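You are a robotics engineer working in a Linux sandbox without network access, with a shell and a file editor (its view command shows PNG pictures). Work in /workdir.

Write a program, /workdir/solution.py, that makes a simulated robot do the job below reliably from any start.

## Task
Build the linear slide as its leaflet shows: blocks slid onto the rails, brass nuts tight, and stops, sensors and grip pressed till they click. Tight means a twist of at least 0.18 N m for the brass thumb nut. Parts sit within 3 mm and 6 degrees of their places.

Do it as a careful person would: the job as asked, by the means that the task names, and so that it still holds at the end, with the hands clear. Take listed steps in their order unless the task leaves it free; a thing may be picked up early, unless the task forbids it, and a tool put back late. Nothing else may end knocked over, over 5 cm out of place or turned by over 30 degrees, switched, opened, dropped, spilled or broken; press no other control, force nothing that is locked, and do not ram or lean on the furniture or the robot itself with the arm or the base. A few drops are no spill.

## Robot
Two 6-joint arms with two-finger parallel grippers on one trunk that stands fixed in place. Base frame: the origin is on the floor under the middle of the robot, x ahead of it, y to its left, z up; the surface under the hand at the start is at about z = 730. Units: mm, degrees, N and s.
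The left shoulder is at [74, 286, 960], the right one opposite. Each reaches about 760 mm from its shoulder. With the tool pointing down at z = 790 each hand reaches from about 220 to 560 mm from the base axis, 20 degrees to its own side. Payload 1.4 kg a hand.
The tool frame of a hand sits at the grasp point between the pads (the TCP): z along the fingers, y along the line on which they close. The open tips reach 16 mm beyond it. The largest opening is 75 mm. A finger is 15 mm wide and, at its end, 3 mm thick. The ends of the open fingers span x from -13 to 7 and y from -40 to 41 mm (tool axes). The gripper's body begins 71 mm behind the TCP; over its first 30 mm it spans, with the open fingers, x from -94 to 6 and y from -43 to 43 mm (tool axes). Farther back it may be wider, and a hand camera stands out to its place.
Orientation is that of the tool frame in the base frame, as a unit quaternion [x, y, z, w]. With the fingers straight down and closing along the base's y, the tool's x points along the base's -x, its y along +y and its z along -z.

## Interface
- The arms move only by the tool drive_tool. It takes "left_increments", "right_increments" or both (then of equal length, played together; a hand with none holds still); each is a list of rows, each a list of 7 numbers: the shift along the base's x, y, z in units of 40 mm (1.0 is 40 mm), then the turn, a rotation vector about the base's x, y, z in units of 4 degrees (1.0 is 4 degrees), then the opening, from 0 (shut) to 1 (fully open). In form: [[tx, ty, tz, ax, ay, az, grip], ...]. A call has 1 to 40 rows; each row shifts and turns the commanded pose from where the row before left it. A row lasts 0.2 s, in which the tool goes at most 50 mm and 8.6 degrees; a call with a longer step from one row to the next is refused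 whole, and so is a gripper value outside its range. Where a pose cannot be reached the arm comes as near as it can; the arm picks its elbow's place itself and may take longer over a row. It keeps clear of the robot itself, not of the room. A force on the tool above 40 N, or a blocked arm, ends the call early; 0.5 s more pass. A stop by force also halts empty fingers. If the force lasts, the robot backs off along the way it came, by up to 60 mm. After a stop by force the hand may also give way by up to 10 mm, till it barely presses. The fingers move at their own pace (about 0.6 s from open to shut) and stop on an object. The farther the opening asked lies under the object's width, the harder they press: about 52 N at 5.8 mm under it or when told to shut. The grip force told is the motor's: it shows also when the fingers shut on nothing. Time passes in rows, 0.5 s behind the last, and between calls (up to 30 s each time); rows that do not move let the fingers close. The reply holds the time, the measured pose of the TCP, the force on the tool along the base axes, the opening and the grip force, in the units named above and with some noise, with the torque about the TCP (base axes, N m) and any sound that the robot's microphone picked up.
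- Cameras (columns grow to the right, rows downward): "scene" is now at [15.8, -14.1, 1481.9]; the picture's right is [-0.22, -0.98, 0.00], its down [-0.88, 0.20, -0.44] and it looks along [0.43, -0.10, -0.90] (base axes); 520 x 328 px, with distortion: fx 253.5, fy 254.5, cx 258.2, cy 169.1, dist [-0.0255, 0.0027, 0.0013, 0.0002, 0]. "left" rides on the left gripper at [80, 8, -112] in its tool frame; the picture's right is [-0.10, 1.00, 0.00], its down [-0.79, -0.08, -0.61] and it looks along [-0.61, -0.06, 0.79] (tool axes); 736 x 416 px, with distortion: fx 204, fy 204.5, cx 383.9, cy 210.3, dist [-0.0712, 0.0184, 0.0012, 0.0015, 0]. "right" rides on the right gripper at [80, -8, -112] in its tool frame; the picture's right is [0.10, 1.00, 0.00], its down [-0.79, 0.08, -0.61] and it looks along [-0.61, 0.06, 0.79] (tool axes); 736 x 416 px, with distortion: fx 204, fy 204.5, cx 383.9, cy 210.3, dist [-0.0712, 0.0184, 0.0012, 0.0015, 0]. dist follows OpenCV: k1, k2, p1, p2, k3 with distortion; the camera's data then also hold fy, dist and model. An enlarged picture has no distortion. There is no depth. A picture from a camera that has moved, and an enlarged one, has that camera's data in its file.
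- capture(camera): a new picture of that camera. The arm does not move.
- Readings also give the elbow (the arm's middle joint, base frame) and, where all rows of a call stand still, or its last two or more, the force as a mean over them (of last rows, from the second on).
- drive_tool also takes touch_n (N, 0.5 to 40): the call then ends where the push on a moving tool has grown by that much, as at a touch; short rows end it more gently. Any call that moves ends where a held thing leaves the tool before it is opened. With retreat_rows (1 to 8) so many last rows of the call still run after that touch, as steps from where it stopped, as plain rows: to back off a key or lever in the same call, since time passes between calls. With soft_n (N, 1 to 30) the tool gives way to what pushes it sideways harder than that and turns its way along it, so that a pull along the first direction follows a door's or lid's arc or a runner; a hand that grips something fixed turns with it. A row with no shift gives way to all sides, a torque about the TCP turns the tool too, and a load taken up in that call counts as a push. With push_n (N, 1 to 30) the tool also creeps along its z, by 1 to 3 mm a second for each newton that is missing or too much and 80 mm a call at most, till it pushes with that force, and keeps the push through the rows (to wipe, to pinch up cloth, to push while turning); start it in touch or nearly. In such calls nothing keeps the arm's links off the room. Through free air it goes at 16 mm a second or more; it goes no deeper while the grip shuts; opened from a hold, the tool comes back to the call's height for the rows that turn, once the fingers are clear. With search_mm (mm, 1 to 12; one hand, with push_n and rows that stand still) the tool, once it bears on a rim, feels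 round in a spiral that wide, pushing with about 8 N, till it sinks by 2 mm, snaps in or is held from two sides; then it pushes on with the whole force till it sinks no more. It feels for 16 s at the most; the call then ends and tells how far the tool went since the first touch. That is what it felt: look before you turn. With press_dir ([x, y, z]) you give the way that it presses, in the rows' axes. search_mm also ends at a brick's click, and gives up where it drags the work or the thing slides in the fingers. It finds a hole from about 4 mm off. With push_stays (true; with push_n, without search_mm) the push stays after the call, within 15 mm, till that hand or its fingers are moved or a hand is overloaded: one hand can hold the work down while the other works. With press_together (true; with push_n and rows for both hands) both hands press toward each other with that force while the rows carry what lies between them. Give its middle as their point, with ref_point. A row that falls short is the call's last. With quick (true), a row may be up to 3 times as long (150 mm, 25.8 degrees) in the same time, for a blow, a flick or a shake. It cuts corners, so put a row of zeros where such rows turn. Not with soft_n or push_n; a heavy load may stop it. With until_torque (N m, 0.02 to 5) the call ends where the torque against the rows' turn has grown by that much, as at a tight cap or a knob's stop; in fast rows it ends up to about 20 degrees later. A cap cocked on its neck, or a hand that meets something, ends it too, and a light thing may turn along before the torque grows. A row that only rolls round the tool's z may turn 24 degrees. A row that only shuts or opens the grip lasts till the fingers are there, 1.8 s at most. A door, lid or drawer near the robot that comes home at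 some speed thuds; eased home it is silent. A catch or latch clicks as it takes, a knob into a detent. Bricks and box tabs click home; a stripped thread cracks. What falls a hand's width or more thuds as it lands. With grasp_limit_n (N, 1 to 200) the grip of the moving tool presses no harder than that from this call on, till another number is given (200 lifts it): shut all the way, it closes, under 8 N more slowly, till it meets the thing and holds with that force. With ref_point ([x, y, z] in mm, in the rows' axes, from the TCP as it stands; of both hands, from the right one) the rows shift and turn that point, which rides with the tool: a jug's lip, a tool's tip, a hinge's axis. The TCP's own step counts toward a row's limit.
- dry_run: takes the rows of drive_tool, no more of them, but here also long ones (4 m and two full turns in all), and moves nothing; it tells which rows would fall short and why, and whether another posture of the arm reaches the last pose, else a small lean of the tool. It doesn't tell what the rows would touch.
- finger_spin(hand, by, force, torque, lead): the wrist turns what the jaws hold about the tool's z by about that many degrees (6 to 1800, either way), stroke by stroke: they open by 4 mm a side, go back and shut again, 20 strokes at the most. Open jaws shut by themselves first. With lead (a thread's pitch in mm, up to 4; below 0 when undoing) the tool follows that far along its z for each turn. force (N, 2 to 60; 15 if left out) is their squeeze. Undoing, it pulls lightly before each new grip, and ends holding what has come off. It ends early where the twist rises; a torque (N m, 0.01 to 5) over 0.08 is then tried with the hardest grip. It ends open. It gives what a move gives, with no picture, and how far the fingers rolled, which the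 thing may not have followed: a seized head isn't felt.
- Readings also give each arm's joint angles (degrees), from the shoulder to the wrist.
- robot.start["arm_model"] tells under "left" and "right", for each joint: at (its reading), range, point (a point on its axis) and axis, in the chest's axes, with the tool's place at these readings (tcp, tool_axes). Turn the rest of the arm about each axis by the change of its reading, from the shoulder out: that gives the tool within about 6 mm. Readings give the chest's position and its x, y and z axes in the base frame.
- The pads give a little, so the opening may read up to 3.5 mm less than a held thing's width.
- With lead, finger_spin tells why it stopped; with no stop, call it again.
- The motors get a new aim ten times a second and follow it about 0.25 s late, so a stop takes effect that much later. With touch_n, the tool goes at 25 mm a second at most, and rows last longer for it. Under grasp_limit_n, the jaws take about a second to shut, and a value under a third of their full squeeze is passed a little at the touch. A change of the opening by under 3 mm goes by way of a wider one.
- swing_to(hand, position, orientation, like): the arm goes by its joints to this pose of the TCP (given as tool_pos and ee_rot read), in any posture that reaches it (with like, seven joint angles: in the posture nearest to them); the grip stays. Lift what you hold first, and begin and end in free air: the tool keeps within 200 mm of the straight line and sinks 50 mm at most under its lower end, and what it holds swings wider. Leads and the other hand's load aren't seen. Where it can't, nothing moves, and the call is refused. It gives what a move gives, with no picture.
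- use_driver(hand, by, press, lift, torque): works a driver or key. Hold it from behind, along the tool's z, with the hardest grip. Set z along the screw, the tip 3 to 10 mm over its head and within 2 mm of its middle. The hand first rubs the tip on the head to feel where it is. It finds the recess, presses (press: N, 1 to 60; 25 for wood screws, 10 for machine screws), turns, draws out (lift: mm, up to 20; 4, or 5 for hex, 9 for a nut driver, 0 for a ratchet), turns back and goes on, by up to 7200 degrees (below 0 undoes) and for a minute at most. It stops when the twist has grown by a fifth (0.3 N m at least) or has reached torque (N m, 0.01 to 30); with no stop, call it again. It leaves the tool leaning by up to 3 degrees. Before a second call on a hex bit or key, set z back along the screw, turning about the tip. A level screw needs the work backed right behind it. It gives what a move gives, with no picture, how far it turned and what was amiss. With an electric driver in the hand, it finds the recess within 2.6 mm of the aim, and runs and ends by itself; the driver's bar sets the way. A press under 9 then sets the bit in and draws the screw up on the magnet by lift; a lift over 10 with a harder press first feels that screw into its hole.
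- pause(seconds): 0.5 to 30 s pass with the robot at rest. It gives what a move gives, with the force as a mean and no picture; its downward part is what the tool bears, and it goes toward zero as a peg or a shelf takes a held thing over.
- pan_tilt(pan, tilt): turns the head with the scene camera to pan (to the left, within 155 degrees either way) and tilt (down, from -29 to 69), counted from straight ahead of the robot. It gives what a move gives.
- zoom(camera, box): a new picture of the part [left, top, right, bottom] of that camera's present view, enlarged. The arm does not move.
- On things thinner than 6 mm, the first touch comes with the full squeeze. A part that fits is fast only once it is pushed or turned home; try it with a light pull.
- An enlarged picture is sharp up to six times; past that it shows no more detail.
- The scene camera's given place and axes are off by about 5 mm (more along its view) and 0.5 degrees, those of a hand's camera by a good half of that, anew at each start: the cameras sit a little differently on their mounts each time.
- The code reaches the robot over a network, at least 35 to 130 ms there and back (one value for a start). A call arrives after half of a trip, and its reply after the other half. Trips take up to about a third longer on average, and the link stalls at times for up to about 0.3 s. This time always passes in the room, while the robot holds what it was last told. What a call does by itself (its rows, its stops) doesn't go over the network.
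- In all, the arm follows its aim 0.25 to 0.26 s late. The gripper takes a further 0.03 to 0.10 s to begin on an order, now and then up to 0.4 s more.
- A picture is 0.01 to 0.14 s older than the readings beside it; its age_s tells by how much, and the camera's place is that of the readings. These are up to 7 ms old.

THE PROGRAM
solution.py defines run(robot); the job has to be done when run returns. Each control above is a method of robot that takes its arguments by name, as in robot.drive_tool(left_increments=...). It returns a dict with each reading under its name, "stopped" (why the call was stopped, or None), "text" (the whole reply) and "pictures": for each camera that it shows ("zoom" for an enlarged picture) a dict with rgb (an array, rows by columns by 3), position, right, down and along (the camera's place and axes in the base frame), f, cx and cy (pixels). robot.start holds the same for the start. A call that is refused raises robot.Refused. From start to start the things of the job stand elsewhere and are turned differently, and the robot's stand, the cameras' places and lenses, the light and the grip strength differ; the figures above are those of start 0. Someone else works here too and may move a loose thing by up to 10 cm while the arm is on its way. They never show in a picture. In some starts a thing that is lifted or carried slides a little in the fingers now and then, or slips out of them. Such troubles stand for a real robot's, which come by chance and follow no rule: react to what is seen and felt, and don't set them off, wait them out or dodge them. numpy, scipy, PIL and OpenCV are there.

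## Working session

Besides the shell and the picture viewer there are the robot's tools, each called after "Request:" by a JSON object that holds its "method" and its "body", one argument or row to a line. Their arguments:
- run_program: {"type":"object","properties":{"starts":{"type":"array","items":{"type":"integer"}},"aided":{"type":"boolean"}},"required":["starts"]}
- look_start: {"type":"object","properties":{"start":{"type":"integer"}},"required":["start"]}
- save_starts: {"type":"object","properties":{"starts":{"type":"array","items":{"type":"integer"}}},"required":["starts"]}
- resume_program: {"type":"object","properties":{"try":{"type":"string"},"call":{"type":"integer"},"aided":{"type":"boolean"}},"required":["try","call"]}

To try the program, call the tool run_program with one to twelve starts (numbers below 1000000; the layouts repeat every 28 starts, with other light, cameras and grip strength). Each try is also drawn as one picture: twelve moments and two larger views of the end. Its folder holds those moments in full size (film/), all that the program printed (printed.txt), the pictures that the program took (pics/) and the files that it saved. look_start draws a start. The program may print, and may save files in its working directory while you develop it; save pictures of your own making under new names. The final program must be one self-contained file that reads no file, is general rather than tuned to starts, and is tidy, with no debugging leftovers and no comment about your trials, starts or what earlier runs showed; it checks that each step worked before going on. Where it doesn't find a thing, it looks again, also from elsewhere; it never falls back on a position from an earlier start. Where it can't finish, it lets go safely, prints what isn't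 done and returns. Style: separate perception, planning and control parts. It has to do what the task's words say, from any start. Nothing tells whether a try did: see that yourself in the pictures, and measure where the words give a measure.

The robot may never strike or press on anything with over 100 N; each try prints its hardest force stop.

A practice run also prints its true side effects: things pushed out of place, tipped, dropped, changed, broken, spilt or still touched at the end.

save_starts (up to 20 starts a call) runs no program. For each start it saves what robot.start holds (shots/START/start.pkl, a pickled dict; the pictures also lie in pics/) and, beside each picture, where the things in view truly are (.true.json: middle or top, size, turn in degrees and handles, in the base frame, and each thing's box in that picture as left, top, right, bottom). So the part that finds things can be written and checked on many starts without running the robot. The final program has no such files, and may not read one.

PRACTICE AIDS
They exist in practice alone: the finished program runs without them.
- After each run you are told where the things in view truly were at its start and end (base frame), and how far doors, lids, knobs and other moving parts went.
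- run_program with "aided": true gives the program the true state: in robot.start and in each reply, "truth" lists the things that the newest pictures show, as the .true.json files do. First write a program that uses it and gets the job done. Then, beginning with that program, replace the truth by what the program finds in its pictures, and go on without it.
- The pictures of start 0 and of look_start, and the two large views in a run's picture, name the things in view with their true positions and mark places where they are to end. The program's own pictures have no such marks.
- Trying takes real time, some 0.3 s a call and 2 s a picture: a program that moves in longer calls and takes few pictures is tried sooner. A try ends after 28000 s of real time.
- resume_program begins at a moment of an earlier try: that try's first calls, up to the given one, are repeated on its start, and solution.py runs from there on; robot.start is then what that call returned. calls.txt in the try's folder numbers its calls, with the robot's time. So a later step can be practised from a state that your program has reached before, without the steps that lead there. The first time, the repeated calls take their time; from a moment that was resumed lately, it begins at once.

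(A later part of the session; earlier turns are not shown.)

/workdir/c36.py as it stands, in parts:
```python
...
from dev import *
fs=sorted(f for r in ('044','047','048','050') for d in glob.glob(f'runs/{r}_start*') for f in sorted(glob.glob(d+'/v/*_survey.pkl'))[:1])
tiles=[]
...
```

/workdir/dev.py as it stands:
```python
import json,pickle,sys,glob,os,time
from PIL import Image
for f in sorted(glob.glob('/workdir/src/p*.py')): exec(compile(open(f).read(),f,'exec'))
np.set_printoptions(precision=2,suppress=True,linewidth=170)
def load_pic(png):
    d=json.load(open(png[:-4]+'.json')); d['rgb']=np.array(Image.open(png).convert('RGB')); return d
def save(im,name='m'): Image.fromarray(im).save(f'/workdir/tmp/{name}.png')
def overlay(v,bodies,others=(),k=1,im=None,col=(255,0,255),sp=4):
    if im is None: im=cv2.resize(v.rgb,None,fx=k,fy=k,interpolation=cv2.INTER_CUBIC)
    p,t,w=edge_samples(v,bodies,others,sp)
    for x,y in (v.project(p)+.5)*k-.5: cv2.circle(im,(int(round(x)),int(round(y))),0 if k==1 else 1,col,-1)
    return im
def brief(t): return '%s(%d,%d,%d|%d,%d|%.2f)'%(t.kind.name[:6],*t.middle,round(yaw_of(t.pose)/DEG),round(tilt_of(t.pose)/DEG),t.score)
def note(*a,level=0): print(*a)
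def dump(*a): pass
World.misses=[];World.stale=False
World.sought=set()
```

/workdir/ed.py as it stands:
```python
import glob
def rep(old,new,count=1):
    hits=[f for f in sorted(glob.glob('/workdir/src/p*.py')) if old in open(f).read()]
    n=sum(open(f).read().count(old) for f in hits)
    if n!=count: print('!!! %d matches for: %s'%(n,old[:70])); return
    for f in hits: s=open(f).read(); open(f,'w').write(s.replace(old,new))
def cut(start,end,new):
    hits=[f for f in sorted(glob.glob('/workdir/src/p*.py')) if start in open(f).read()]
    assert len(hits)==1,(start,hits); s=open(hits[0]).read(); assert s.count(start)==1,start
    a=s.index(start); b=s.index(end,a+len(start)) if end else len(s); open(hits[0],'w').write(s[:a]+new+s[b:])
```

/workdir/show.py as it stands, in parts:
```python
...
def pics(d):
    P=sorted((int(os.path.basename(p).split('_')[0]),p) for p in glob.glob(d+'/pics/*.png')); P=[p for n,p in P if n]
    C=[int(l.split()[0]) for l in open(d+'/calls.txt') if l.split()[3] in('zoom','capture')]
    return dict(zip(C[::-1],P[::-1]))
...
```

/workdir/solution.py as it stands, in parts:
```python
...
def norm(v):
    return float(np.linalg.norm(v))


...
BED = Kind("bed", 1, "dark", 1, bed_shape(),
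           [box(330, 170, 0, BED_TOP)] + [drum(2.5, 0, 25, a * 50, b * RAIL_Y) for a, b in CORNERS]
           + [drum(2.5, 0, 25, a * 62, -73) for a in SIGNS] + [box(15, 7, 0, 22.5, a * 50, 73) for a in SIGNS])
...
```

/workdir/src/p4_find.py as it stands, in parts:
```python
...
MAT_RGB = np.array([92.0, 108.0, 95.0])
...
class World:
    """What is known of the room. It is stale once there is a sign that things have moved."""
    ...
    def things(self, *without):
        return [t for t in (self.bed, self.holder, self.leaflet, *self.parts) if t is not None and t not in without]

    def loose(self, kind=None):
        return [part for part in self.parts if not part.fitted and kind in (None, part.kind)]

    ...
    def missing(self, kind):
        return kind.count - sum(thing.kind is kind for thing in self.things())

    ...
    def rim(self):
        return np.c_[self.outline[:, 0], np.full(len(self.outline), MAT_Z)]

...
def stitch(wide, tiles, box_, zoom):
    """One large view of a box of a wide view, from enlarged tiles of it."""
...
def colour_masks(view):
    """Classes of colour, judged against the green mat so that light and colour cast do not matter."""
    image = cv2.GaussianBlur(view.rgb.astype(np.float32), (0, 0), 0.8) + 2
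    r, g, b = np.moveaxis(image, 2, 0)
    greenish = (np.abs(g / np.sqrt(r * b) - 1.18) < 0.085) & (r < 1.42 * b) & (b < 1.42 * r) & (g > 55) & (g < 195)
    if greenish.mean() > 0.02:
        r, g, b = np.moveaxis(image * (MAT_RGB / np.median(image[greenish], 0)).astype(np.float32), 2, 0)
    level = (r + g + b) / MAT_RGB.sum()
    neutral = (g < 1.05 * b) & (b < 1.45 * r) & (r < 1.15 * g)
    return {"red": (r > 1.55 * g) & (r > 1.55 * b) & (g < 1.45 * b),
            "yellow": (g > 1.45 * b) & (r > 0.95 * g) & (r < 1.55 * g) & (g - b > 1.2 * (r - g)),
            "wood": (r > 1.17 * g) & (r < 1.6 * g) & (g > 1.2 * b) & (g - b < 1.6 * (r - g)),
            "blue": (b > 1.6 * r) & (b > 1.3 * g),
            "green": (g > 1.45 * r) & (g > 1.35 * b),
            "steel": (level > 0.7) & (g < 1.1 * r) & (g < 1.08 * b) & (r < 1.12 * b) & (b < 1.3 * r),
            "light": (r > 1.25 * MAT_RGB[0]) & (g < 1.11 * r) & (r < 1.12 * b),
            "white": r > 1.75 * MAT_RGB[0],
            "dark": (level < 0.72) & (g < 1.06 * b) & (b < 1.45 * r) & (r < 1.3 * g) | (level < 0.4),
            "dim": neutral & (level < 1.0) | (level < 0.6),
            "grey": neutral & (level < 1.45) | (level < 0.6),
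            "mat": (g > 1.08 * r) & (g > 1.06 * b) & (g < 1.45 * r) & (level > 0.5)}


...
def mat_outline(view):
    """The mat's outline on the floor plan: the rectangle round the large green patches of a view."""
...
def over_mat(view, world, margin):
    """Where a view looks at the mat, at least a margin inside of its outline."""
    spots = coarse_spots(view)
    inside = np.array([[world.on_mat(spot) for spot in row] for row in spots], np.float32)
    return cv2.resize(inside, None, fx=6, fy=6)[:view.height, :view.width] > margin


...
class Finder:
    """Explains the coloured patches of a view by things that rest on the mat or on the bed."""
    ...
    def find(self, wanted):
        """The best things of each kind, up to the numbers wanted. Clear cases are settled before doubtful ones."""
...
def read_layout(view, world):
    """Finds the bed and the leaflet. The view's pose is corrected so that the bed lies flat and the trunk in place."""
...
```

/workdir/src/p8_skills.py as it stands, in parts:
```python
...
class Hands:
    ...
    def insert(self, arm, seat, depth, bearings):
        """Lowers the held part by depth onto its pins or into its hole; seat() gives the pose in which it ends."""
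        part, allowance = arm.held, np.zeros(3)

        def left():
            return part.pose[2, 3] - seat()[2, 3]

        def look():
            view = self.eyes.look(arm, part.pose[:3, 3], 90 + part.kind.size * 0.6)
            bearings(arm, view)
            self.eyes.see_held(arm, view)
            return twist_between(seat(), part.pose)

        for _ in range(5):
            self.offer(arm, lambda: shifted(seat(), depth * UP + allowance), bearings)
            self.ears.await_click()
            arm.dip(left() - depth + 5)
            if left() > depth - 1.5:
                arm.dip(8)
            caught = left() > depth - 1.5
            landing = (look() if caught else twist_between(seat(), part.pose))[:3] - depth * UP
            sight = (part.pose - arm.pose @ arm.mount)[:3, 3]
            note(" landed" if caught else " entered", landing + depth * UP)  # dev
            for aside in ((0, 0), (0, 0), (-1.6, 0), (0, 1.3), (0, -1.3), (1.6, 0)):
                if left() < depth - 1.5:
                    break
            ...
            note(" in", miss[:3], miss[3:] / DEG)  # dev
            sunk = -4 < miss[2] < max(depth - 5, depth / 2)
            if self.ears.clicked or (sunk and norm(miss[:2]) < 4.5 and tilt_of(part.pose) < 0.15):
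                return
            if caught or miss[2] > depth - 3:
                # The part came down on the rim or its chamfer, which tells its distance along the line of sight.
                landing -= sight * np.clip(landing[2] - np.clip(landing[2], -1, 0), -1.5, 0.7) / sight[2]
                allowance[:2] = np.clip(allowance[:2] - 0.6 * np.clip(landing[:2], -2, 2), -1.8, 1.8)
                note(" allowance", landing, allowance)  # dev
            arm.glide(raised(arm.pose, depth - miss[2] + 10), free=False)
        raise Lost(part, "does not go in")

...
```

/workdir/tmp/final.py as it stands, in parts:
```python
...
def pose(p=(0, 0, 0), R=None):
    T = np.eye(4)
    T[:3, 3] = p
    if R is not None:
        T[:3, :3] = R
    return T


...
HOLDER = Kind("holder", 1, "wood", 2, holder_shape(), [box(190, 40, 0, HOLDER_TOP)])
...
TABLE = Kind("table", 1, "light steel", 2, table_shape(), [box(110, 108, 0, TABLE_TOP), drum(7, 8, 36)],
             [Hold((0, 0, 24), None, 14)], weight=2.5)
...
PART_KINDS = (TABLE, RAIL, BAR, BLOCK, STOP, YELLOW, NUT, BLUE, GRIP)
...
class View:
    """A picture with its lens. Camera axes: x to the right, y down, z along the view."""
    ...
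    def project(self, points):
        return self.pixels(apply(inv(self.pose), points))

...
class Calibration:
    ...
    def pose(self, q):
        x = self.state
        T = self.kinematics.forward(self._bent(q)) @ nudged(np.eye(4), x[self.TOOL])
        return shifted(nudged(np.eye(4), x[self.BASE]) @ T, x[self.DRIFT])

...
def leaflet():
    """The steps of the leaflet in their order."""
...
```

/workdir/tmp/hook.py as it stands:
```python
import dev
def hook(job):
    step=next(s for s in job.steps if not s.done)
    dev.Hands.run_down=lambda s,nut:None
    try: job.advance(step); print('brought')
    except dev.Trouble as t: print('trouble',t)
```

```bash
cd /workdir && cat > tmp/e.py <<'E'
from ed import *
rep("depth - 1.5","rim",5)
rep("part, allowance = arm.held, np.zeros(3)","part, allowance, rim = arm.held, np.zeros(3), depth - 1.5")
rep("""                note(" allowance", landing, allowance)  # dev
""","""                rim = depth - 3.2
                note(" allowance", landing, allowance)  # dev
""")
E
./P tmp/e.py; sed -n '/def insert/,/does not go in/p' src/p8_skills.py | grep -n rim; cat > c38.py <<'E'
# mat outline and first survey on recorded wide pictures
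import glob,devrun
from dev import *
for d in sys.argv[1:]:
    ps=sorted(glob.glob(d+'/pics/*.png'))[:16]
    k=[i for i,p in enumerate(ps) if 'scene' in p and not os.path.basename(p).startswith('000')][0]
    wide=View(load_pic(ps[k])); tiles=[]
    for p in ps[k+1:]:
        v=View(load_pic(p))
        if v.told[2,3]<1400: break
        tiles.append(v)
    w=World(); w.outline=mat_outline(wide)
    px=wide.project(w.rim()); size=np.array([wide.width,wide.height])
    low,high=np.maximum(px.min(0)-(14,0),0),np.minimum(px.max(0)+(14,4),size)
    half=size/3.8/2; n=[max(math.ceil((b-a-5)/(2*h-5)),1) for a,b,h in zip(low,high,half)]
    v=stitch(wide,tiles,np.r_[low,high],3.8); read_layout(v,w)
    w.holder=next(iter(Finder(v,w,w.things()).find({HOLDER:1})),None)
    w.parts=Finder(v,w,w.things()).find({k:k.count for k in PART_KINDS})
    _,old=devrun.get(sorted(glob.glob(d+'/v/*_survey.pkl'))[0])
    print(d,len(tiles),n,{k.name:w.missing(k) for k in PART_KINDS if w.missing(k)},'before',{k.name:old.missing(k) for k in PART_KINDS if old.missing(k)},[brief(t) for t in w.loose(TABLE)],w.leaflet.pose[:2,3]-old.leaflet.pose[:2,3],w.bed.middle-old.bed.middle,flush=True)
E
(./P c38.py runs/050_start14[0-5] > tmp/a.txt 2>&1 &) ; ./P c38.py runs/050_start151 runs/050_start14[89] runs/050_start15[02] runs/050_start174; sleep 5; cat tmp/a.txt
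```

```text
3:        part, allowance, rim = arm.held, np.zeros(3), depth - 1.5
18:            if left() > rim:
20:            caught = left() > rim
25:                if left() < rim:
29:                arm.trim(arm.wrist_step(miss, arm.in_hand[:3, 3], UP, bool(part.kind.folds)), loaded=True)
30:            if 0 < left() < rim:
36:                if self.ears.clicked or not 2 < left() < rim:
45:                # The part came down on the rim or its chamfer, which tells its distance along the line of sight.
48:                rim = depth - 3.2
runs/050_start151 4 [2, 2] {} before {'table': 1} ['table(688,468,734|24,0|0.95)'] [-1.    0.62] [0.09 0.07 0.  ]
runs/050_start148 9 [3, 3] {'yellow sensor': 1, 'nut': 1} before {'yellow sensor': 1, 'nut': 1} ['table(494,276,734|99,0|0.97)'] [ 0.52 -0.17] [-0.    0.01  0.  ]
runs/050_start149 9 [3, 3] {} before {} ['table(523,324,734|44,0|0.98)'] [-1.62  1.62] [0.   0.03 0.  ]
runs/050_start150 9 [3, 3] {'yellow sensor': 1, 'nut': 1} before {'yellow sensor': 1, 'nut': 1} ['table(315,344,734|61,0|0.97)'] [ 0.04 -0.82] [ 0.02 -0.03  0.  ]
runs/050_start152 9 [3, 3] {'table': 1, 'rail': 2, 'scale bar': 1, 'blue sensor': 1} before {'rail': 2, 'scale bar': 1, 'blue sensor': 1} [] [0.45 0.08] [-0.01  0.    0.  ]
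runs/050_start174 9 [3, 3] {} before {} ['table(648,367,733|83,0|0.96)'] [-0.02 -0.36] [0.02 0.01 0.  ]
runs/050_start140 9 [3, 3] {'block': 1, 'yellow sensor': 1, 'nut': 1} before {'block': 1, 'yellow sensor': 1, 'nut': 1} ['table(407,313,733|89,0|0.98)'] [-0.74 -1.67] [-0.02  0.01 -0.  ]
runs/050_start141 9 [3, 3] {'rail': 1, 'block': 1, 'stop': 1} before {'rail': 1, 'block': 1, 'stop': 1} ['table(419,340,733|100,0|0.97)'] [-0.09 -0.99] [-0.   -0.02 -0.  ]
runs/050_start142 6 [3, 2] {} before {} ['table(476,257,734|5,0|0.97)'] [-0.21  0.65] [-0.07  0.04  0.  ]
runs/050_start143 9 [3, 3] {} before {} ['table(656,392,734|39,0|0.97)'] [-0.17  2.86] [0.04 0.01 0.  ]
runs/050_start144 9 [3, 3] {} before {} ['table(503,375,733|173,0|0.97)'] [ 0.52 -0.23] [-0.   -0.03  0.  ]
```

```bash
cd /workdir && cat > c39.py <<'E'
import glob,devrun
from dev import *
for f in sorted(f for r in ('044','047','048','050') for d in glob.glob(f'runs/{r}_start*') for f in sorted(glob.glob(d+'/v/*_survey.pkl'))[:1]):
    view,w=devrun.get(f); view.rgb=np.array(Image.open(f[:-15]+'survey'+f[-15:-11]+'.png').convert('RGB'))
    image = cv2.GaussianBlur(view.rgb.astype(np.float32), (0, 0), 0.8) + 2
    r, g, b = np.moveaxis(image, 2, 0)
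    gr = (np.abs(g / np.sqrt(r * b) - 1.18) < 0.085) & (r < 1.42 * b) & (b < 1.42 * r) & (g > 55) & (g < 195)
    over=over_mat(view,w,10)
    print(f[5:17],'%.2f'%gr.mean(),np.median(image[gr],0),np.median(image[gr&over],0),{k.name:w.missing(k) for k in PART_KINDS if w.missing(k)})
    if '152' in f:
        M=colour_masks(view); g=lambda c:np.repeat(M[c][...,None],3,2).astype(np.uint8)*255
        save(cv2.resize(np.vstack([np.hstack([view.rgb,g('light')]),np.hstack([g('steel'),g('blue')])]),None,fx=.75,fy=.75,interpolation=cv2.INTER_AREA))
E
./P c39.py
```

```text
044_start59/ 0.48 [ 86.42 110.4   99.35] [ 86.82 110.92  99.81] {}
044_start60/ 0.40 [112.73 125.74 105.74] [112.34 125.14 105.33] {}
044_start61/ 0.38 [114.49 128.84 109.3 ] [114.72 129.07 109.51] {'stop': 1, 'nut': 1}
044_start62/ 0.50 [102.87 120.54 106.75] [103.24 120.95 107.1 ] {}
044_start63/ 0.37 [101.65 122.99 115.06] [101.73 123.09 115.16] {'nut': 1}
044_start64/ 0.36 [ 96.03 110.39  98.99] [ 96.02 110.37  98.98] {'yellow sensor': 1, 'nut': 1}
044_start65/ 0.40 [111.13 134.35 120.06] [111.34 134.58 120.26] {}
044_start66/ 0.38 [108.46 124.56 107.58] [108.39 124.49 107.52] {'yellow sensor': 1, 'nut': 1}
044_start67/ 0.48 [101.61 122.73 113.63] [102.36 123.77 114.53] {}
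044_start68/ 0.48 [ 97.   114.17 104.19] [ 97.49 114.9  104.81] {}
044_start69/ 0.37 [ 84.63 101.79  93.34] [ 84.79 101.98  93.54] {'rail': 1, 'block': 1, 'nut': 1}
044_start70/ 0.46 [125.39 135.59 116.12] [125.69 135.95 116.38] {}
047_start71/ 0.36 [ 95.19 109.53  93.63] [ 95.23 109.64  93.7 ] {'rail': 1, 'stop': 1, 'nut': 2, 'grip': 1}
047_start72/ 0.39 [115.85 135.15 118.73] [115.94 135.28 118.86] {'stop': 1}
047_start73/ 0.50 [111.37 126.3  105.74] [112.37 127.48 106.7 ] {}
047_start74/ 0.51 [123.67 135.29 109.03] [124.38 136.14 109.67] {}
047_start75/ 0.49 [108.65 123.25 105.11] [109.4  124.18 105.87] {}
047_start76/ 0.38 [ 96.82 114.94 100.98] [ 96.78 114.93 100.96] {'stop': 1, 'yellow sensor': 1}
047_start77/ 0.41 [135.4  148.36 124.91] [135.71 148.61 125.17] {}
047_start78/ 0.41 [107.17 125.11 108.6 ] [107.05 124.97 108.47] {}
047_start79/ 0.35 [104.74 126.85 114.9 ] [104.89 127.03 115.08] {'rail': 1, 'stop': 1, 'nut': 1}
047_start80/ 0.37 [105.77 123.02 110.85] [105.68 122.91 110.76] {}
047_start81/ 0.49 [105.28 126.69 114.53] [105.91 127.49 115.26] {}
047_start82/ 0.40 [102.81 119.34 105.19] [102.85 119.36 105.22] {}
048_start61/ 0.38 [114.52 128.87 109.3 ] [114.78 129.17 109.54] {'stop': 1, 'nut': 2}
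048_start76/ 0.38 [ 96.79 114.93 100.96] [ 96.69 114.83 100.86] {'rail': 1, 'stop': 1, 'yellow sensor': 1, 'nut': 1}
048_start83/ 0.38 [ 90.4  110.88 102.83] [ 90.32 110.72 102.72] {'nut': 1}
048_start84/ 0.38 [110.63 127.55 107.75] [110.95 127.95 108.08] {'block': 1, 'yellow sensor': 1, 'nut': 1}
048_start85/ 0.38 [107.05 123.63 110.74] [106.94 123.43 110.62] {'rail': 1, 'block': 1, 'stop': 1}
048_start86/ 0.41 [115.45 126.8  107.72] [115.3  126.6  107.58] {}
048_start87/ 0.48 [109.26 128.93 115.82] [109.74 129.52 116.34] {}
048_start88/ 0.37 [111.45 129.26 120.21] [111.36 129.1  120.1 ] {}
048_start89/ 0.35 [ 98.09 112.6  100.99] [ 98.46 113.02 101.37] {'stop': 1, 'nut': 2}
048_start90/ 0.49 [119.6  140.98 120.97] [120.34 141.84 121.73] {}
048_start92/ 0.35 [110.31 129.12 118.01] [110.34 129.09 118.03] {'yellow sensor': 1, 'nut': 1}
048_start93/ 0.39 [ 84.21 100.87  93.35] [ 84.21 100.87  93.36] {}
050_start140 0.38 [ 97.39 105.29  89.04] [ 97.53 105.45  89.17] {'block': 1, 'yellow sensor': 1, 'nut': 1}
050_start141 0.39 [124.54 143.82 122.78] [124.49 143.75 122.74] {'rail': 1, 'block': 1, 'stop': 1}
050_start142 0.41 [113.72 130.01 108.03] [113.88 130.14 108.13] {}
050_start143 0.48 [ 92.12 113.68 107.72] [ 92.53 114.2  108.22] {}
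050_start144 0.39 [ 95.9  112.3  100.93] [ 95.98 112.34 101.  ] {}
050_start145 0.37 [116.76 125.93 107.42] [117.18 126.38 107.83] {'stop': 1, 'nut': 2}
050_start148 0.37 [124.82 138.8  112.63] [124.9  138.82 112.69] {'yellow sensor': 1, 'nut': 1}
050_start149 0.40 [110.69 123.95 103.65] [110.96 124.22 103.87] {}
050_start150 0.37 [100.12 117.99 108.34] [100.11 117.89 108.3 ] {'yellow sensor': 1, 'nut': 1}
050_start151 0.47 [119.83 132.15 111.27] [120.86 133.07 112.23] {'table': 1}
050_start152 0.49 [120.91 149.75 146.56] [121.56 150.65 147.42] {'rail': 2, 'scale bar': 1, 'blue sensor': 1}
050_start174 0.50 [129.77 143.08 122.69] [130.19 143.56 123.07] {}
```

View /workdir/tmp/m.png

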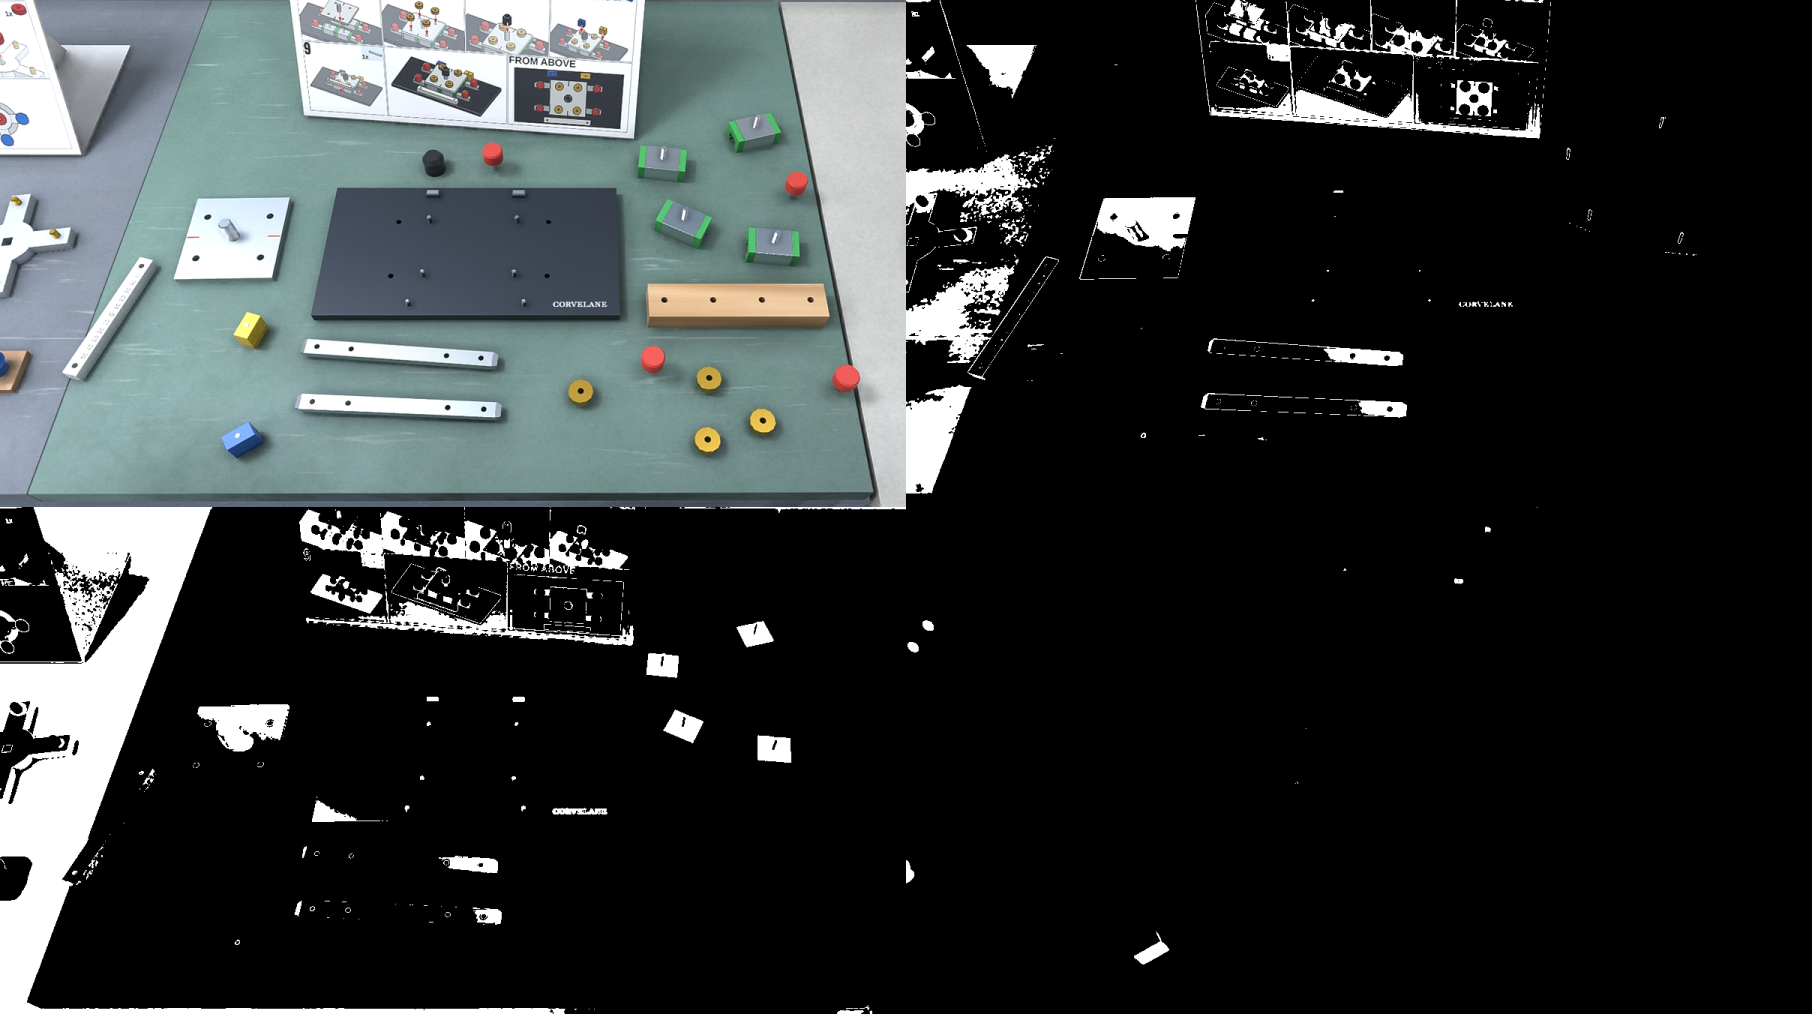

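```bash
cd /workdir && cat > tmp/a.py <<'E'
from dev import *
im=cv2.GaussianBlur(np.array(Image.open('runs/050_start152/v/survey0015.png' if os.path.exists('runs/050_start152/v/survey0015.png') else sorted(glob.glob('runs/050_start152/v/survey*.png'))[0]).convert('RGB')).astype(np.float32),(0,0),.8)+2
gain=MAT_RGB/(120.91,149.75,146.56)
for n,(x,y) in dict(rail=(380,351),rail2=(330,402),rail3=(430,355),rail4=(465,358),tab=(220,265),tab2=(230,250),tab3=(240,205),bar=(97,342),bar2=(135,275),blue=(247,430),blue2=(230,438),blue3=(248,447),yel=(255,318),yel2=(240,330),right=(860,200),left=(30,400)).items():
    p=im[int(y/.75),int(x/.75)]; q=p*gain; print(n,p,q,'r/b %.2f g/r %.2f b/g %.2f'%(q[0]/q[2],q[1]/q[0],q[2]/q[1]))
E
./P tmp/a.py
```

```text
rail [256.06 256.52 256.74] [194.83 185.   166.42] r/b 1.17 g/r 0.95 b/g 0.90
rail2 [257. 257. 257.] [195.55 185.35 166.59] r/b 1.17 g/r 0.95 b/g 0.90
rail3 [237.55 248.72 253.2 ] [180.75 179.38 164.12] r/b 1.10 g/r 0.99 b/g 0.91
rail4 [221.77 237.76 251.62] [168.74 171.47 163.1 ] r/b 1.03 g/r 1.02 b/g 0.95
tab [257. 257. 257.] [195.55 185.35 166.59] r/b 1.17 g/r 0.95 b/g 0.90
tab2 [256.36 257.   257.  ] [195.07 185.35 166.59] r/b 1.17 g/r 0.95 b/g 0.90
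tab3 [224.21 241.81 257.  ] [170.6  174.4  166.59] r/b 1.02 g/r 1.02 b/g 0.96
bar [250.13 250.82 251.24] [190.32 180.89 162.85] r/b 1.17 g/r 0.95 b/g 0.90
bar2 [254.88 255.67 256.13] [193.94 184.39 166.02] r/b 1.17 g/r 0.95 b/g 0.90
blue [134.39 184.88 257.  ] [102.26 133.34 166.59] r/b 0.61 g/r 1.30 b/g 1.25
blue2 [133.75 182.83 257.  ] [101.77 131.86 166.59] r/b 0.61 g/r 1.30 b/g 1.26
blue3 [ 31.8   59.99 105.89] [24.2  43.26 68.64] r/b 0.35 g/r 1.79 b/g 1.59
yel [257.   257.   132.43] [195.55 185.35  85.84] r/b 2.28 g/r 0.95 b/g 0.46
yel2 [257.   257.   138.92] [195.55 185.35  90.05] r/b 2.17 g/r 0.95 b/g 0.49
right [204.46 207.22 206.5 ] [155.57 149.45 133.85] r/b 1.16 g/r 0.96 b/g 0.90
left [148.91 159.27 177.03] [113.31 114.86 114.75] r/b 0.99 g/r 1.01 b/g 1.00
```

```bash
cd /workdir && cat > tmp/e.py <<'E'
from ed import *
rep("""    level = (r + g + b) / MAT_RGB.sum()
""","""    level, burnt_out = (r + g + b) / MAT_RGB.sum(), image > 238
""")
rep(""""blue": (b > 1.6 * r) & (b > 1.3 * g),""",""""blue": (b > 1.6 * r) & (b > 1.3 * g) | burnt_out[..., 2] & (b > 1.35 * r) & (b > 1.12 * g),""")
rep(""""light": (r > 1.25 * MAT_RGB[0]) & (g < 1.11 * r) & (r < 1.12 * b),""",""""light": (r > 1.25 * MAT_RGB[0]) & (g < 1.11 * r) & (r < 1.12 * b) | burnt_out.all(2),""")
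E
./P tmp/e.py; (./P c38.py runs/044_start* runs/047_start* > tmp/a.txt 2>&1 &) ; time ./P c38.py runs/050_start* runs/048_start* > tmp/b.txt; sleep 10; cat tmp/a.txt tmp/b.txt | cut -c6-200
```

```text
044_start59 6 [3, 2] {} before {} ['table(631,368,734|39,0|0.97)'] [-0.08  0.46] [0.01 0.01 0.  ]
044_start60 9 [3, 3] {} before {} ['table(503,377,734|173,0|0.97)'] [-1.91 -7.13] [-0.85 -4.11 -0.  ]
044_start61 9 [3, 3] {'stop': 1, 'nut': 1} before {'stop': 1, 'nut': 1} ['table(260,265,734|80,0|0.97)'] [-5.11 -0.96] [-4.99 -1.15 -0.  ]
044_start62 6 [3, 2] {} before {} ['table(650,366,734|83,0|0.97)'] [-0.25 -0.18] [ 0.11 -0.01  0.  ]
044_start63 6 [3, 2] {} before {'nut': 1} ['table(628,278,733|107,0|0.95)'] [-12.63   1.12] [-10.33   0.98   0.  ]
044_start64 9 [3, 3] {'yellow sensor': 1, 'nut': 1} before {'yellow sensor': 1, 'nut': 1} ['table(494,266,734|99,0|0.97)'] [-1.35 -4.1 ] [-1.3  -2.52 -0.  ]
044_start65 9 [3, 3] {} before {} ['table(523,325,734|44,0|0.97)'] [-1.02 -2.36] [ 0.68 -1.32 -0.  ]
044_start66 9 [3, 3] {'yellow sensor': 1, 'nut': 1} before {'yellow sensor': 1, 'nut': 1} ['table(315,339,733|61,0|0.98)'] [ 3.95 -1.79] [ 3.84 -1.89  0.  ]
044_start67 9 [3, 3] {} before {} ['table(685,458,734|23,0|0.96)'] [-0.19  0.64] [-0.    0.01  0.  ]
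044_start68 4 [3, 2] {} before {} ['table(524,400,734|1,0|0.97)'] [1.48 1.79] [0.05 0.   0.  ]
044_start69 4 [3, 2] {'rail': 1, 'block': 1, 'nut': 1} before {'rail': 1, 'block': 1, 'nut': 1} ['table(517,286,733|85,0|0.97)'] [-3.11  4.35] [-0.53  2.03  0.  ]
044_start70 9 [3, 3] {} before {} ['table(565,375,734|139,0|0.96)'] [-0.38  1.06] [0.05 0.01 0.  ]
047_start71 9 [3, 3] {'nut': 1} before {'rail': 1, 'stop': 1, 'nut': 2, 'grip': 1} ['table(517,277,734|164,0|0.97)'] [7.13 3.44] [7.8  1.21 0.  ]
047_start72 9 [3, 3] {'stop': 1, 'nut': 1} before {'stop': 1} ['table(456,368,733|118,0|0.98)'] [-7.4  -0.78] [-6.64 -1.72 -0.  ]
047_start73 4 [3, 2] {} before {} ['table(622,301,734|104,0|0.97)'] [ 2.3 -0.4] [0.04 0.01 0.  ]
047_start74 9 [3, 3] {} before {} ['table(562,284,734|128,0|0.97)'] [-2.03 -0.65] [-0.03  0.    0.  ]
047_start75 4 [2, 2] {} before {} ['table(561,232,734|21,0|0.97)'] [-1.53  0.15] [0.02 0.02 0.  ]
047_start76 4 [3, 2] {'rail': 1, 'stop': 1, 'yellow sensor': 1, 'nut': 1} before {'stop': 1, 'yellow sensor': 1} ['table(533,390,734|150,0|0.96)'] [-14.82   0.01] [-14.8    0.11  -0.  ]
047_start77 9 [3, 3] {} before {} ['table(560,400,734|84,0|0.97)'] [ 3.69 -1.49] [ 4.91 -1.33  0.  ]
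047_start78 9 [3, 3] {} before {} ['table(634,462,734|139,0|0.96)'] [9.63 3.33] [ 9.12  1.62 -0.  ]
047_start79 9 [3, 3] {'rail': 1, 'stop': 1, 'nut': 1} before {'rail': 1, 'stop': 1, 'nut': 1} ['table(479,322,734|144,0|0.97)'] [1.79 0.16] [1.81 1.06 0.  ]
047_start80 9 [3, 3] {} before {} ['table(474,406,734|53,0|0.97)'] [-14.99  -3.43] [-13.16  -1.92  -0.  ]
047_start81 4 [3, 2] {} before {} ['table(572,414,734|3,0|0.97)'] [-0.6  -0.21] [-0.02  0.01  0.  ]
047_start82 9 [3, 3] {} before {} ['table(460,284,734|164,0|0.98)'] [0.55 3.17] [-0.09  2.12  0.  ]
050_start140 9 [3, 3] {'block': 1, 'yellow sensor': 1, 'nut': 1} before {'block': 1, 'yellow sensor': 1, 'nut': 1} ['table(407,313,733|89,0|0.98)'] [-0.74 -1.67] [-0.02  0.01 -0.  ]
050_start141 9 [3, 3] {'rail': 1, 'block': 1, 'stop': 1} before {'rail': 1, 'block': 1, 'stop': 1} ['table(419,340,733|100,0|0.97)'] [-0.09 -0.99] [-0.   -0.02 -0.  ]
050_start142 6 [3, 2] {} before {} ['table(476,257,734|5,0|0.97)'] [-0.21  0.65] [-0.07  0.04  0.  ]
050_start143 9 [3, 3] {} before {} ['table(656,392,734|39,0|0.97)'] [-0.17  2.86] [0.04 0.01 0.  ]
050_start144 9 [3, 3] {} before {} ['table(503,375,733|173,0|0.97)'] [ 0.52 -0.23] [-0.   -0.03  0.  ]
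050_start145 9 [3, 3] {'stop': 1, 'nut': 2} before {'stop': 1, 'nut': 2} ['table(260,273,734|80,0|0.97)'] [ 2.06 -1.29] [-0.01 -0.03  0.  ]
050_start148 9 [3, 3] {'yellow sensor': 1, 'nut': 1} before {'yellow sensor': 1, 'nut': 1} ['table(494,276,734|99,0|0.97)'] [ 0.52 -0.17] [-0.    0.01  0.  ]
050_start149 9 [3, 3] {} before {} ['table(523,324,734|44,0|0.98)'] [-1.62  1.62] [0.   0.03 0.  ]
050_start150 9 [3, 3] {'yellow sensor': 1, 'nut': 1} before {'yellow sensor': 1, 'nut': 1} ['table(315,344,734|61,0|0.97)'] [ 0.04 -0.82] [ 0.02 -0.03  0.  ]
050_start151 4 [2, 2] {} before {'table': 1} ['table(688,468,734|24,0|0.95)'] [-1.    0.62] [0.09 0.07 0.  ]
050_start152 9 [3, 3] {} before {'rail': 2, 'scale bar': 1, 'blue sensor': 1} ['table(519,405,734|1,0|0.95)'] [0.45 0.08] [-0.01  0.    0.  ]
050_start174 9 [3, 3] {} before {} ['table(648,367,733|83,0|0.96)'] [-0.02 -0.36] [0.02 0.01 0.  ]
048_start61 9 [3, 3] {'stop': 1, 'nut': 2} before {'stop': 1, 'nut': 2} ['table(260,265,734|80,0|0.97)'] [-1.14 -1.89] [ 0.03 -0.05  0.  ]
048_start76 4 [3, 2] {'rail': 1, 'stop': 1, 'yellow sensor': 1, 'nut': 1} before {'rail': 1, 'stop': 1, 'yellow sensor': 1, 'nut': 1} ['table(532,391,734|150,0|0.97)'] [ 1.29 -0.99] [ 0.01 -0.05 
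048_start83 9 [3, 3] {'nut': 1} before {'nut': 1} ['table(569,460,734|43,0|0.97)'] [ 0.11 -0.88] [-0.01 -0.03 -0.  ]
048_start84 4 [3, 2] {'block': 1, 'yellow sensor': 1} before {'block': 1, 'yellow sensor': 1, 'nut': 1} ['table(407,323,734|89,0|0.96)'] [1.26 0.64] [0.04 0.05 0.  ]
048_start85 9 [3, 3] {'rail': 1, 'block': 1, 'stop': 1} before {'rail': 1, 'block': 1, 'stop': 1} ['table(419,342,733|100,0|0.98)'] [0.2  0.16] [ 0.02  0.16 -0.  ]
048_start86 9 [3, 3] {} before {} ['table(477,258,734|5,0|0.98)'] [ 1.39 -0.27] [ 0.01 -0.02 -0.  ]
048_start87 9 [3, 3] {} before {} ['table(637,376,734|39,0|0.97)'] [0.71 0.91] [-0.03 -0.02  0.  ]
048_start88 9 [3, 3] {} before {} ['table(503,371,733|173,0|0.97)'] [ 1.33 -1.06] [ 0.09 -0.02  0.  ]
048_start89 6 [3, 2] {'stop': 1, 'nut': 2} before {'stop': 1, 'nut': 2} ['table(260,278,733|80,0|0.96)'] [-1.69 -1.11] [ 0.02 -0.03  0.  ]
048_start90 4 [2, 2] {} before {} ['table(655,363,734|82,0|0.95)'] [-2.42 -1.14] [-0.02 -0.04  0.  ]
048_start92 9 [3, 3] {'yellow sensor': 1, 'nut': 1} before {'yellow sensor': 1, 'nut': 1} ['table(494,274,733|98,0|0.97)'] [-1.26  0.72] [ 0.03 -0.02 -0.  ]
048_start93 4 [3, 2] {} before {} ['table(522,328,734|44,0|0.97)'] [-0.56 -0.88] [-0.22 -0.04  0.  ]
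real	5m54.259s
user	5m44.950s
sys	0m0.600s
```

```bash
cd /workdir && cat > c40.py <<'E'
# first survey under made-up light
import glob,devrun
from dev import *
rng=np.random.default_rng(int(sys.argv[1]))
for d in sys.argv[2:]:
  ps=sorted(glob.glob(d+'/pics/*.png'))[:16]
  k=[i for i,p in enumerate(ps) if 'scene' in p and not os.path.basename(p).startswith('000')][0]
  base=View(load_pic(ps[k])); mat=np.median(base.rgb[colour_masks(base)['mat']],0)
  for level,cast in ((158,1.24),(152,.84),(92,1.2),(92,.85)):
    target=np.array([level/1.15/cast**.5,level,level/1.15*cast**.5])
    def get(p):
        q=load_pic(p); q['rgb']=np.clip(q['rgb']*(target/mat),0,255).astype(np.uint8); return View(q)
    wide=get(ps[k]); tiles=[]
    for p in ps[k+1:]:
        v=get(p)
        if v.told[2,3]<1400: break
        tiles.append(v)
    w=World(); w.outline=mat_outline(wide)
    px=wide.project(w.rim()); size=np.array([wide.width,wide.height])
    low,high=np.maximum(px.min(0)-(14,0),0),np.minimum(px.max(0)+(14,4),size)
    v=stitch(wide,tiles,np.r_[low,high],3.8)
    if not read_layout(v,w): print(d,level,cast,'NO BED',flush=True); continue
    w.holder=next(iter(Finder(v,w,w.things()).find({HOLDER:1})),None)
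    w.parts=Finder(v,w,w.things()).find({k:k.count for k in PART_KINDS})
    _,old=devrun.get(sorted(glob.glob(d+'/v/*_survey.pkl'))[0])
    odd=[brief(t) for t in w.parts if all(norm(t.middle-o.middle)>8 for o in old.loose(t.kind))]
    print(d[5:],level,cast,np.round(sorted(cv2.minAreaRect(w.outline)[1])),{k.name:w.missing(k) for k in (HOLDER,*PART_KINDS) if w.missing(k)>old.missing(k)},odd,w.leaflet and w.leaflet.pose[:2,3]-old.leaflet.pose[:2,3],flush=True)
E
(./P c40.py 1 runs/050_start14* > tmp/a.txt 2>&1 &) ; (./P c40.py 2 runs/048_start{76,83,90} runs/047_start{73,74,75,81} runs/044_start70 > tmp/b.txt 2>&1 &); echo /workdir/runs/050_start174/v/state1027.pkl > tmp/resume.txt; cp sol_dev.py solution.py
```

```text
(no output)
```

Request:
{"method": "resume_program", "body": {
  "try": "050_start174",
  "call": 1027
}}

```text
start 174: the program ran to its end; ended at 1705 s after 78 calls; force stops 0; side effects: none; picture: runs/052_start174/film.png
truly, at the start (base frame, mm): slide bed middle [555.0, 78.0, 742.0], turned -90.0 degrees; slide rail middle [430.0, 133.0, 737.0], turned -85.0 degrees; slide rail middle [341.0, 188.0, 737.0], turned 82.0 degrees; runner block middle [560.0, -227.0, 751.0], turned 77.0 degrees; runner block middle [631.0, -262.0, 751.0], turned 63.0 degrees; runner block middle [427.0, -267.0, 751.0], turned -87.0 degrees; runner block middle [406.0, -116.0, 751.0], turned -129.0 degrees; slide table middle [648.0, 365.0, 748.0], turned 83.0 degrees; white scale bar middle [520.0, 371.0, 737.0], turned 104.0 degrees; brass thumb nut middle [379.0, 14.0, 737.0], turned -66.0 degrees; red end stop middle [626.0, -161.0, 749.0], turned 53.0 degrees; brass thumb nut middle [325.0, 44.0, 737.0], turned -160.0 degrees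; red end stop middle [339.0, -307.0, 749.0], turned -5.0 degrees; brass thumb nut middle [430.0, -17.0, 737.0], turned 179.0 degrees; red end stop middle [725.0, -165.0, 749.0], turned 14.0 degrees; brass thumb nut middle [341.0, -181.0, 737.0], turned -60.0 degrees
truly, at the end (base frame, mm): slide bed middle [555.0, 78.0, 742.0], turned -90.0 degrees; slide rail middle [591.0, 78.0, 751.0], turned -90.0 degrees; slide rail middle [519.0, 78.0, 751.0], turned 90.0 degrees; runner block middle [519.0, 105.0, 767.0], turned -91.0 degrees; runner block middle [591.0, 44.0, 767.0], turned 90.0 degrees; runner block middle [518.0, 48.0, 767.0], turned -90.0 degrees; runner block middle [592.0, 101.0, 767.0], turned -91.0 degrees; slide table middle [555.0, 75.0, 786.0], turned 87.0 degrees; white scale bar middle [520.0, 371.0, 737.0], turned 104.0 degrees; brass thumb nut middle [519.0, 105.0, 784.0], turned 64.0 degrees; red end stop middle [591.0, -8.0, 755.0], turned 69.0 degrees; brass thumb nut middle [591.0, 44.0, 784.0], turned 89.0 degrees; red end stop middle [519.0, 164.0, 755.0], turned 87.0 degrees; brass thumb nut middle [518.0, 48.0, 789.0], turned 134.0 degrees; red end stop middle [519.0, -8.0, 755.0], turned 59.0 degrees; brass thumb nut middle [592.0, 101.0, 784.0], turned -110.0 degrees
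brought
calls 1105 sim 1705 real 168
```

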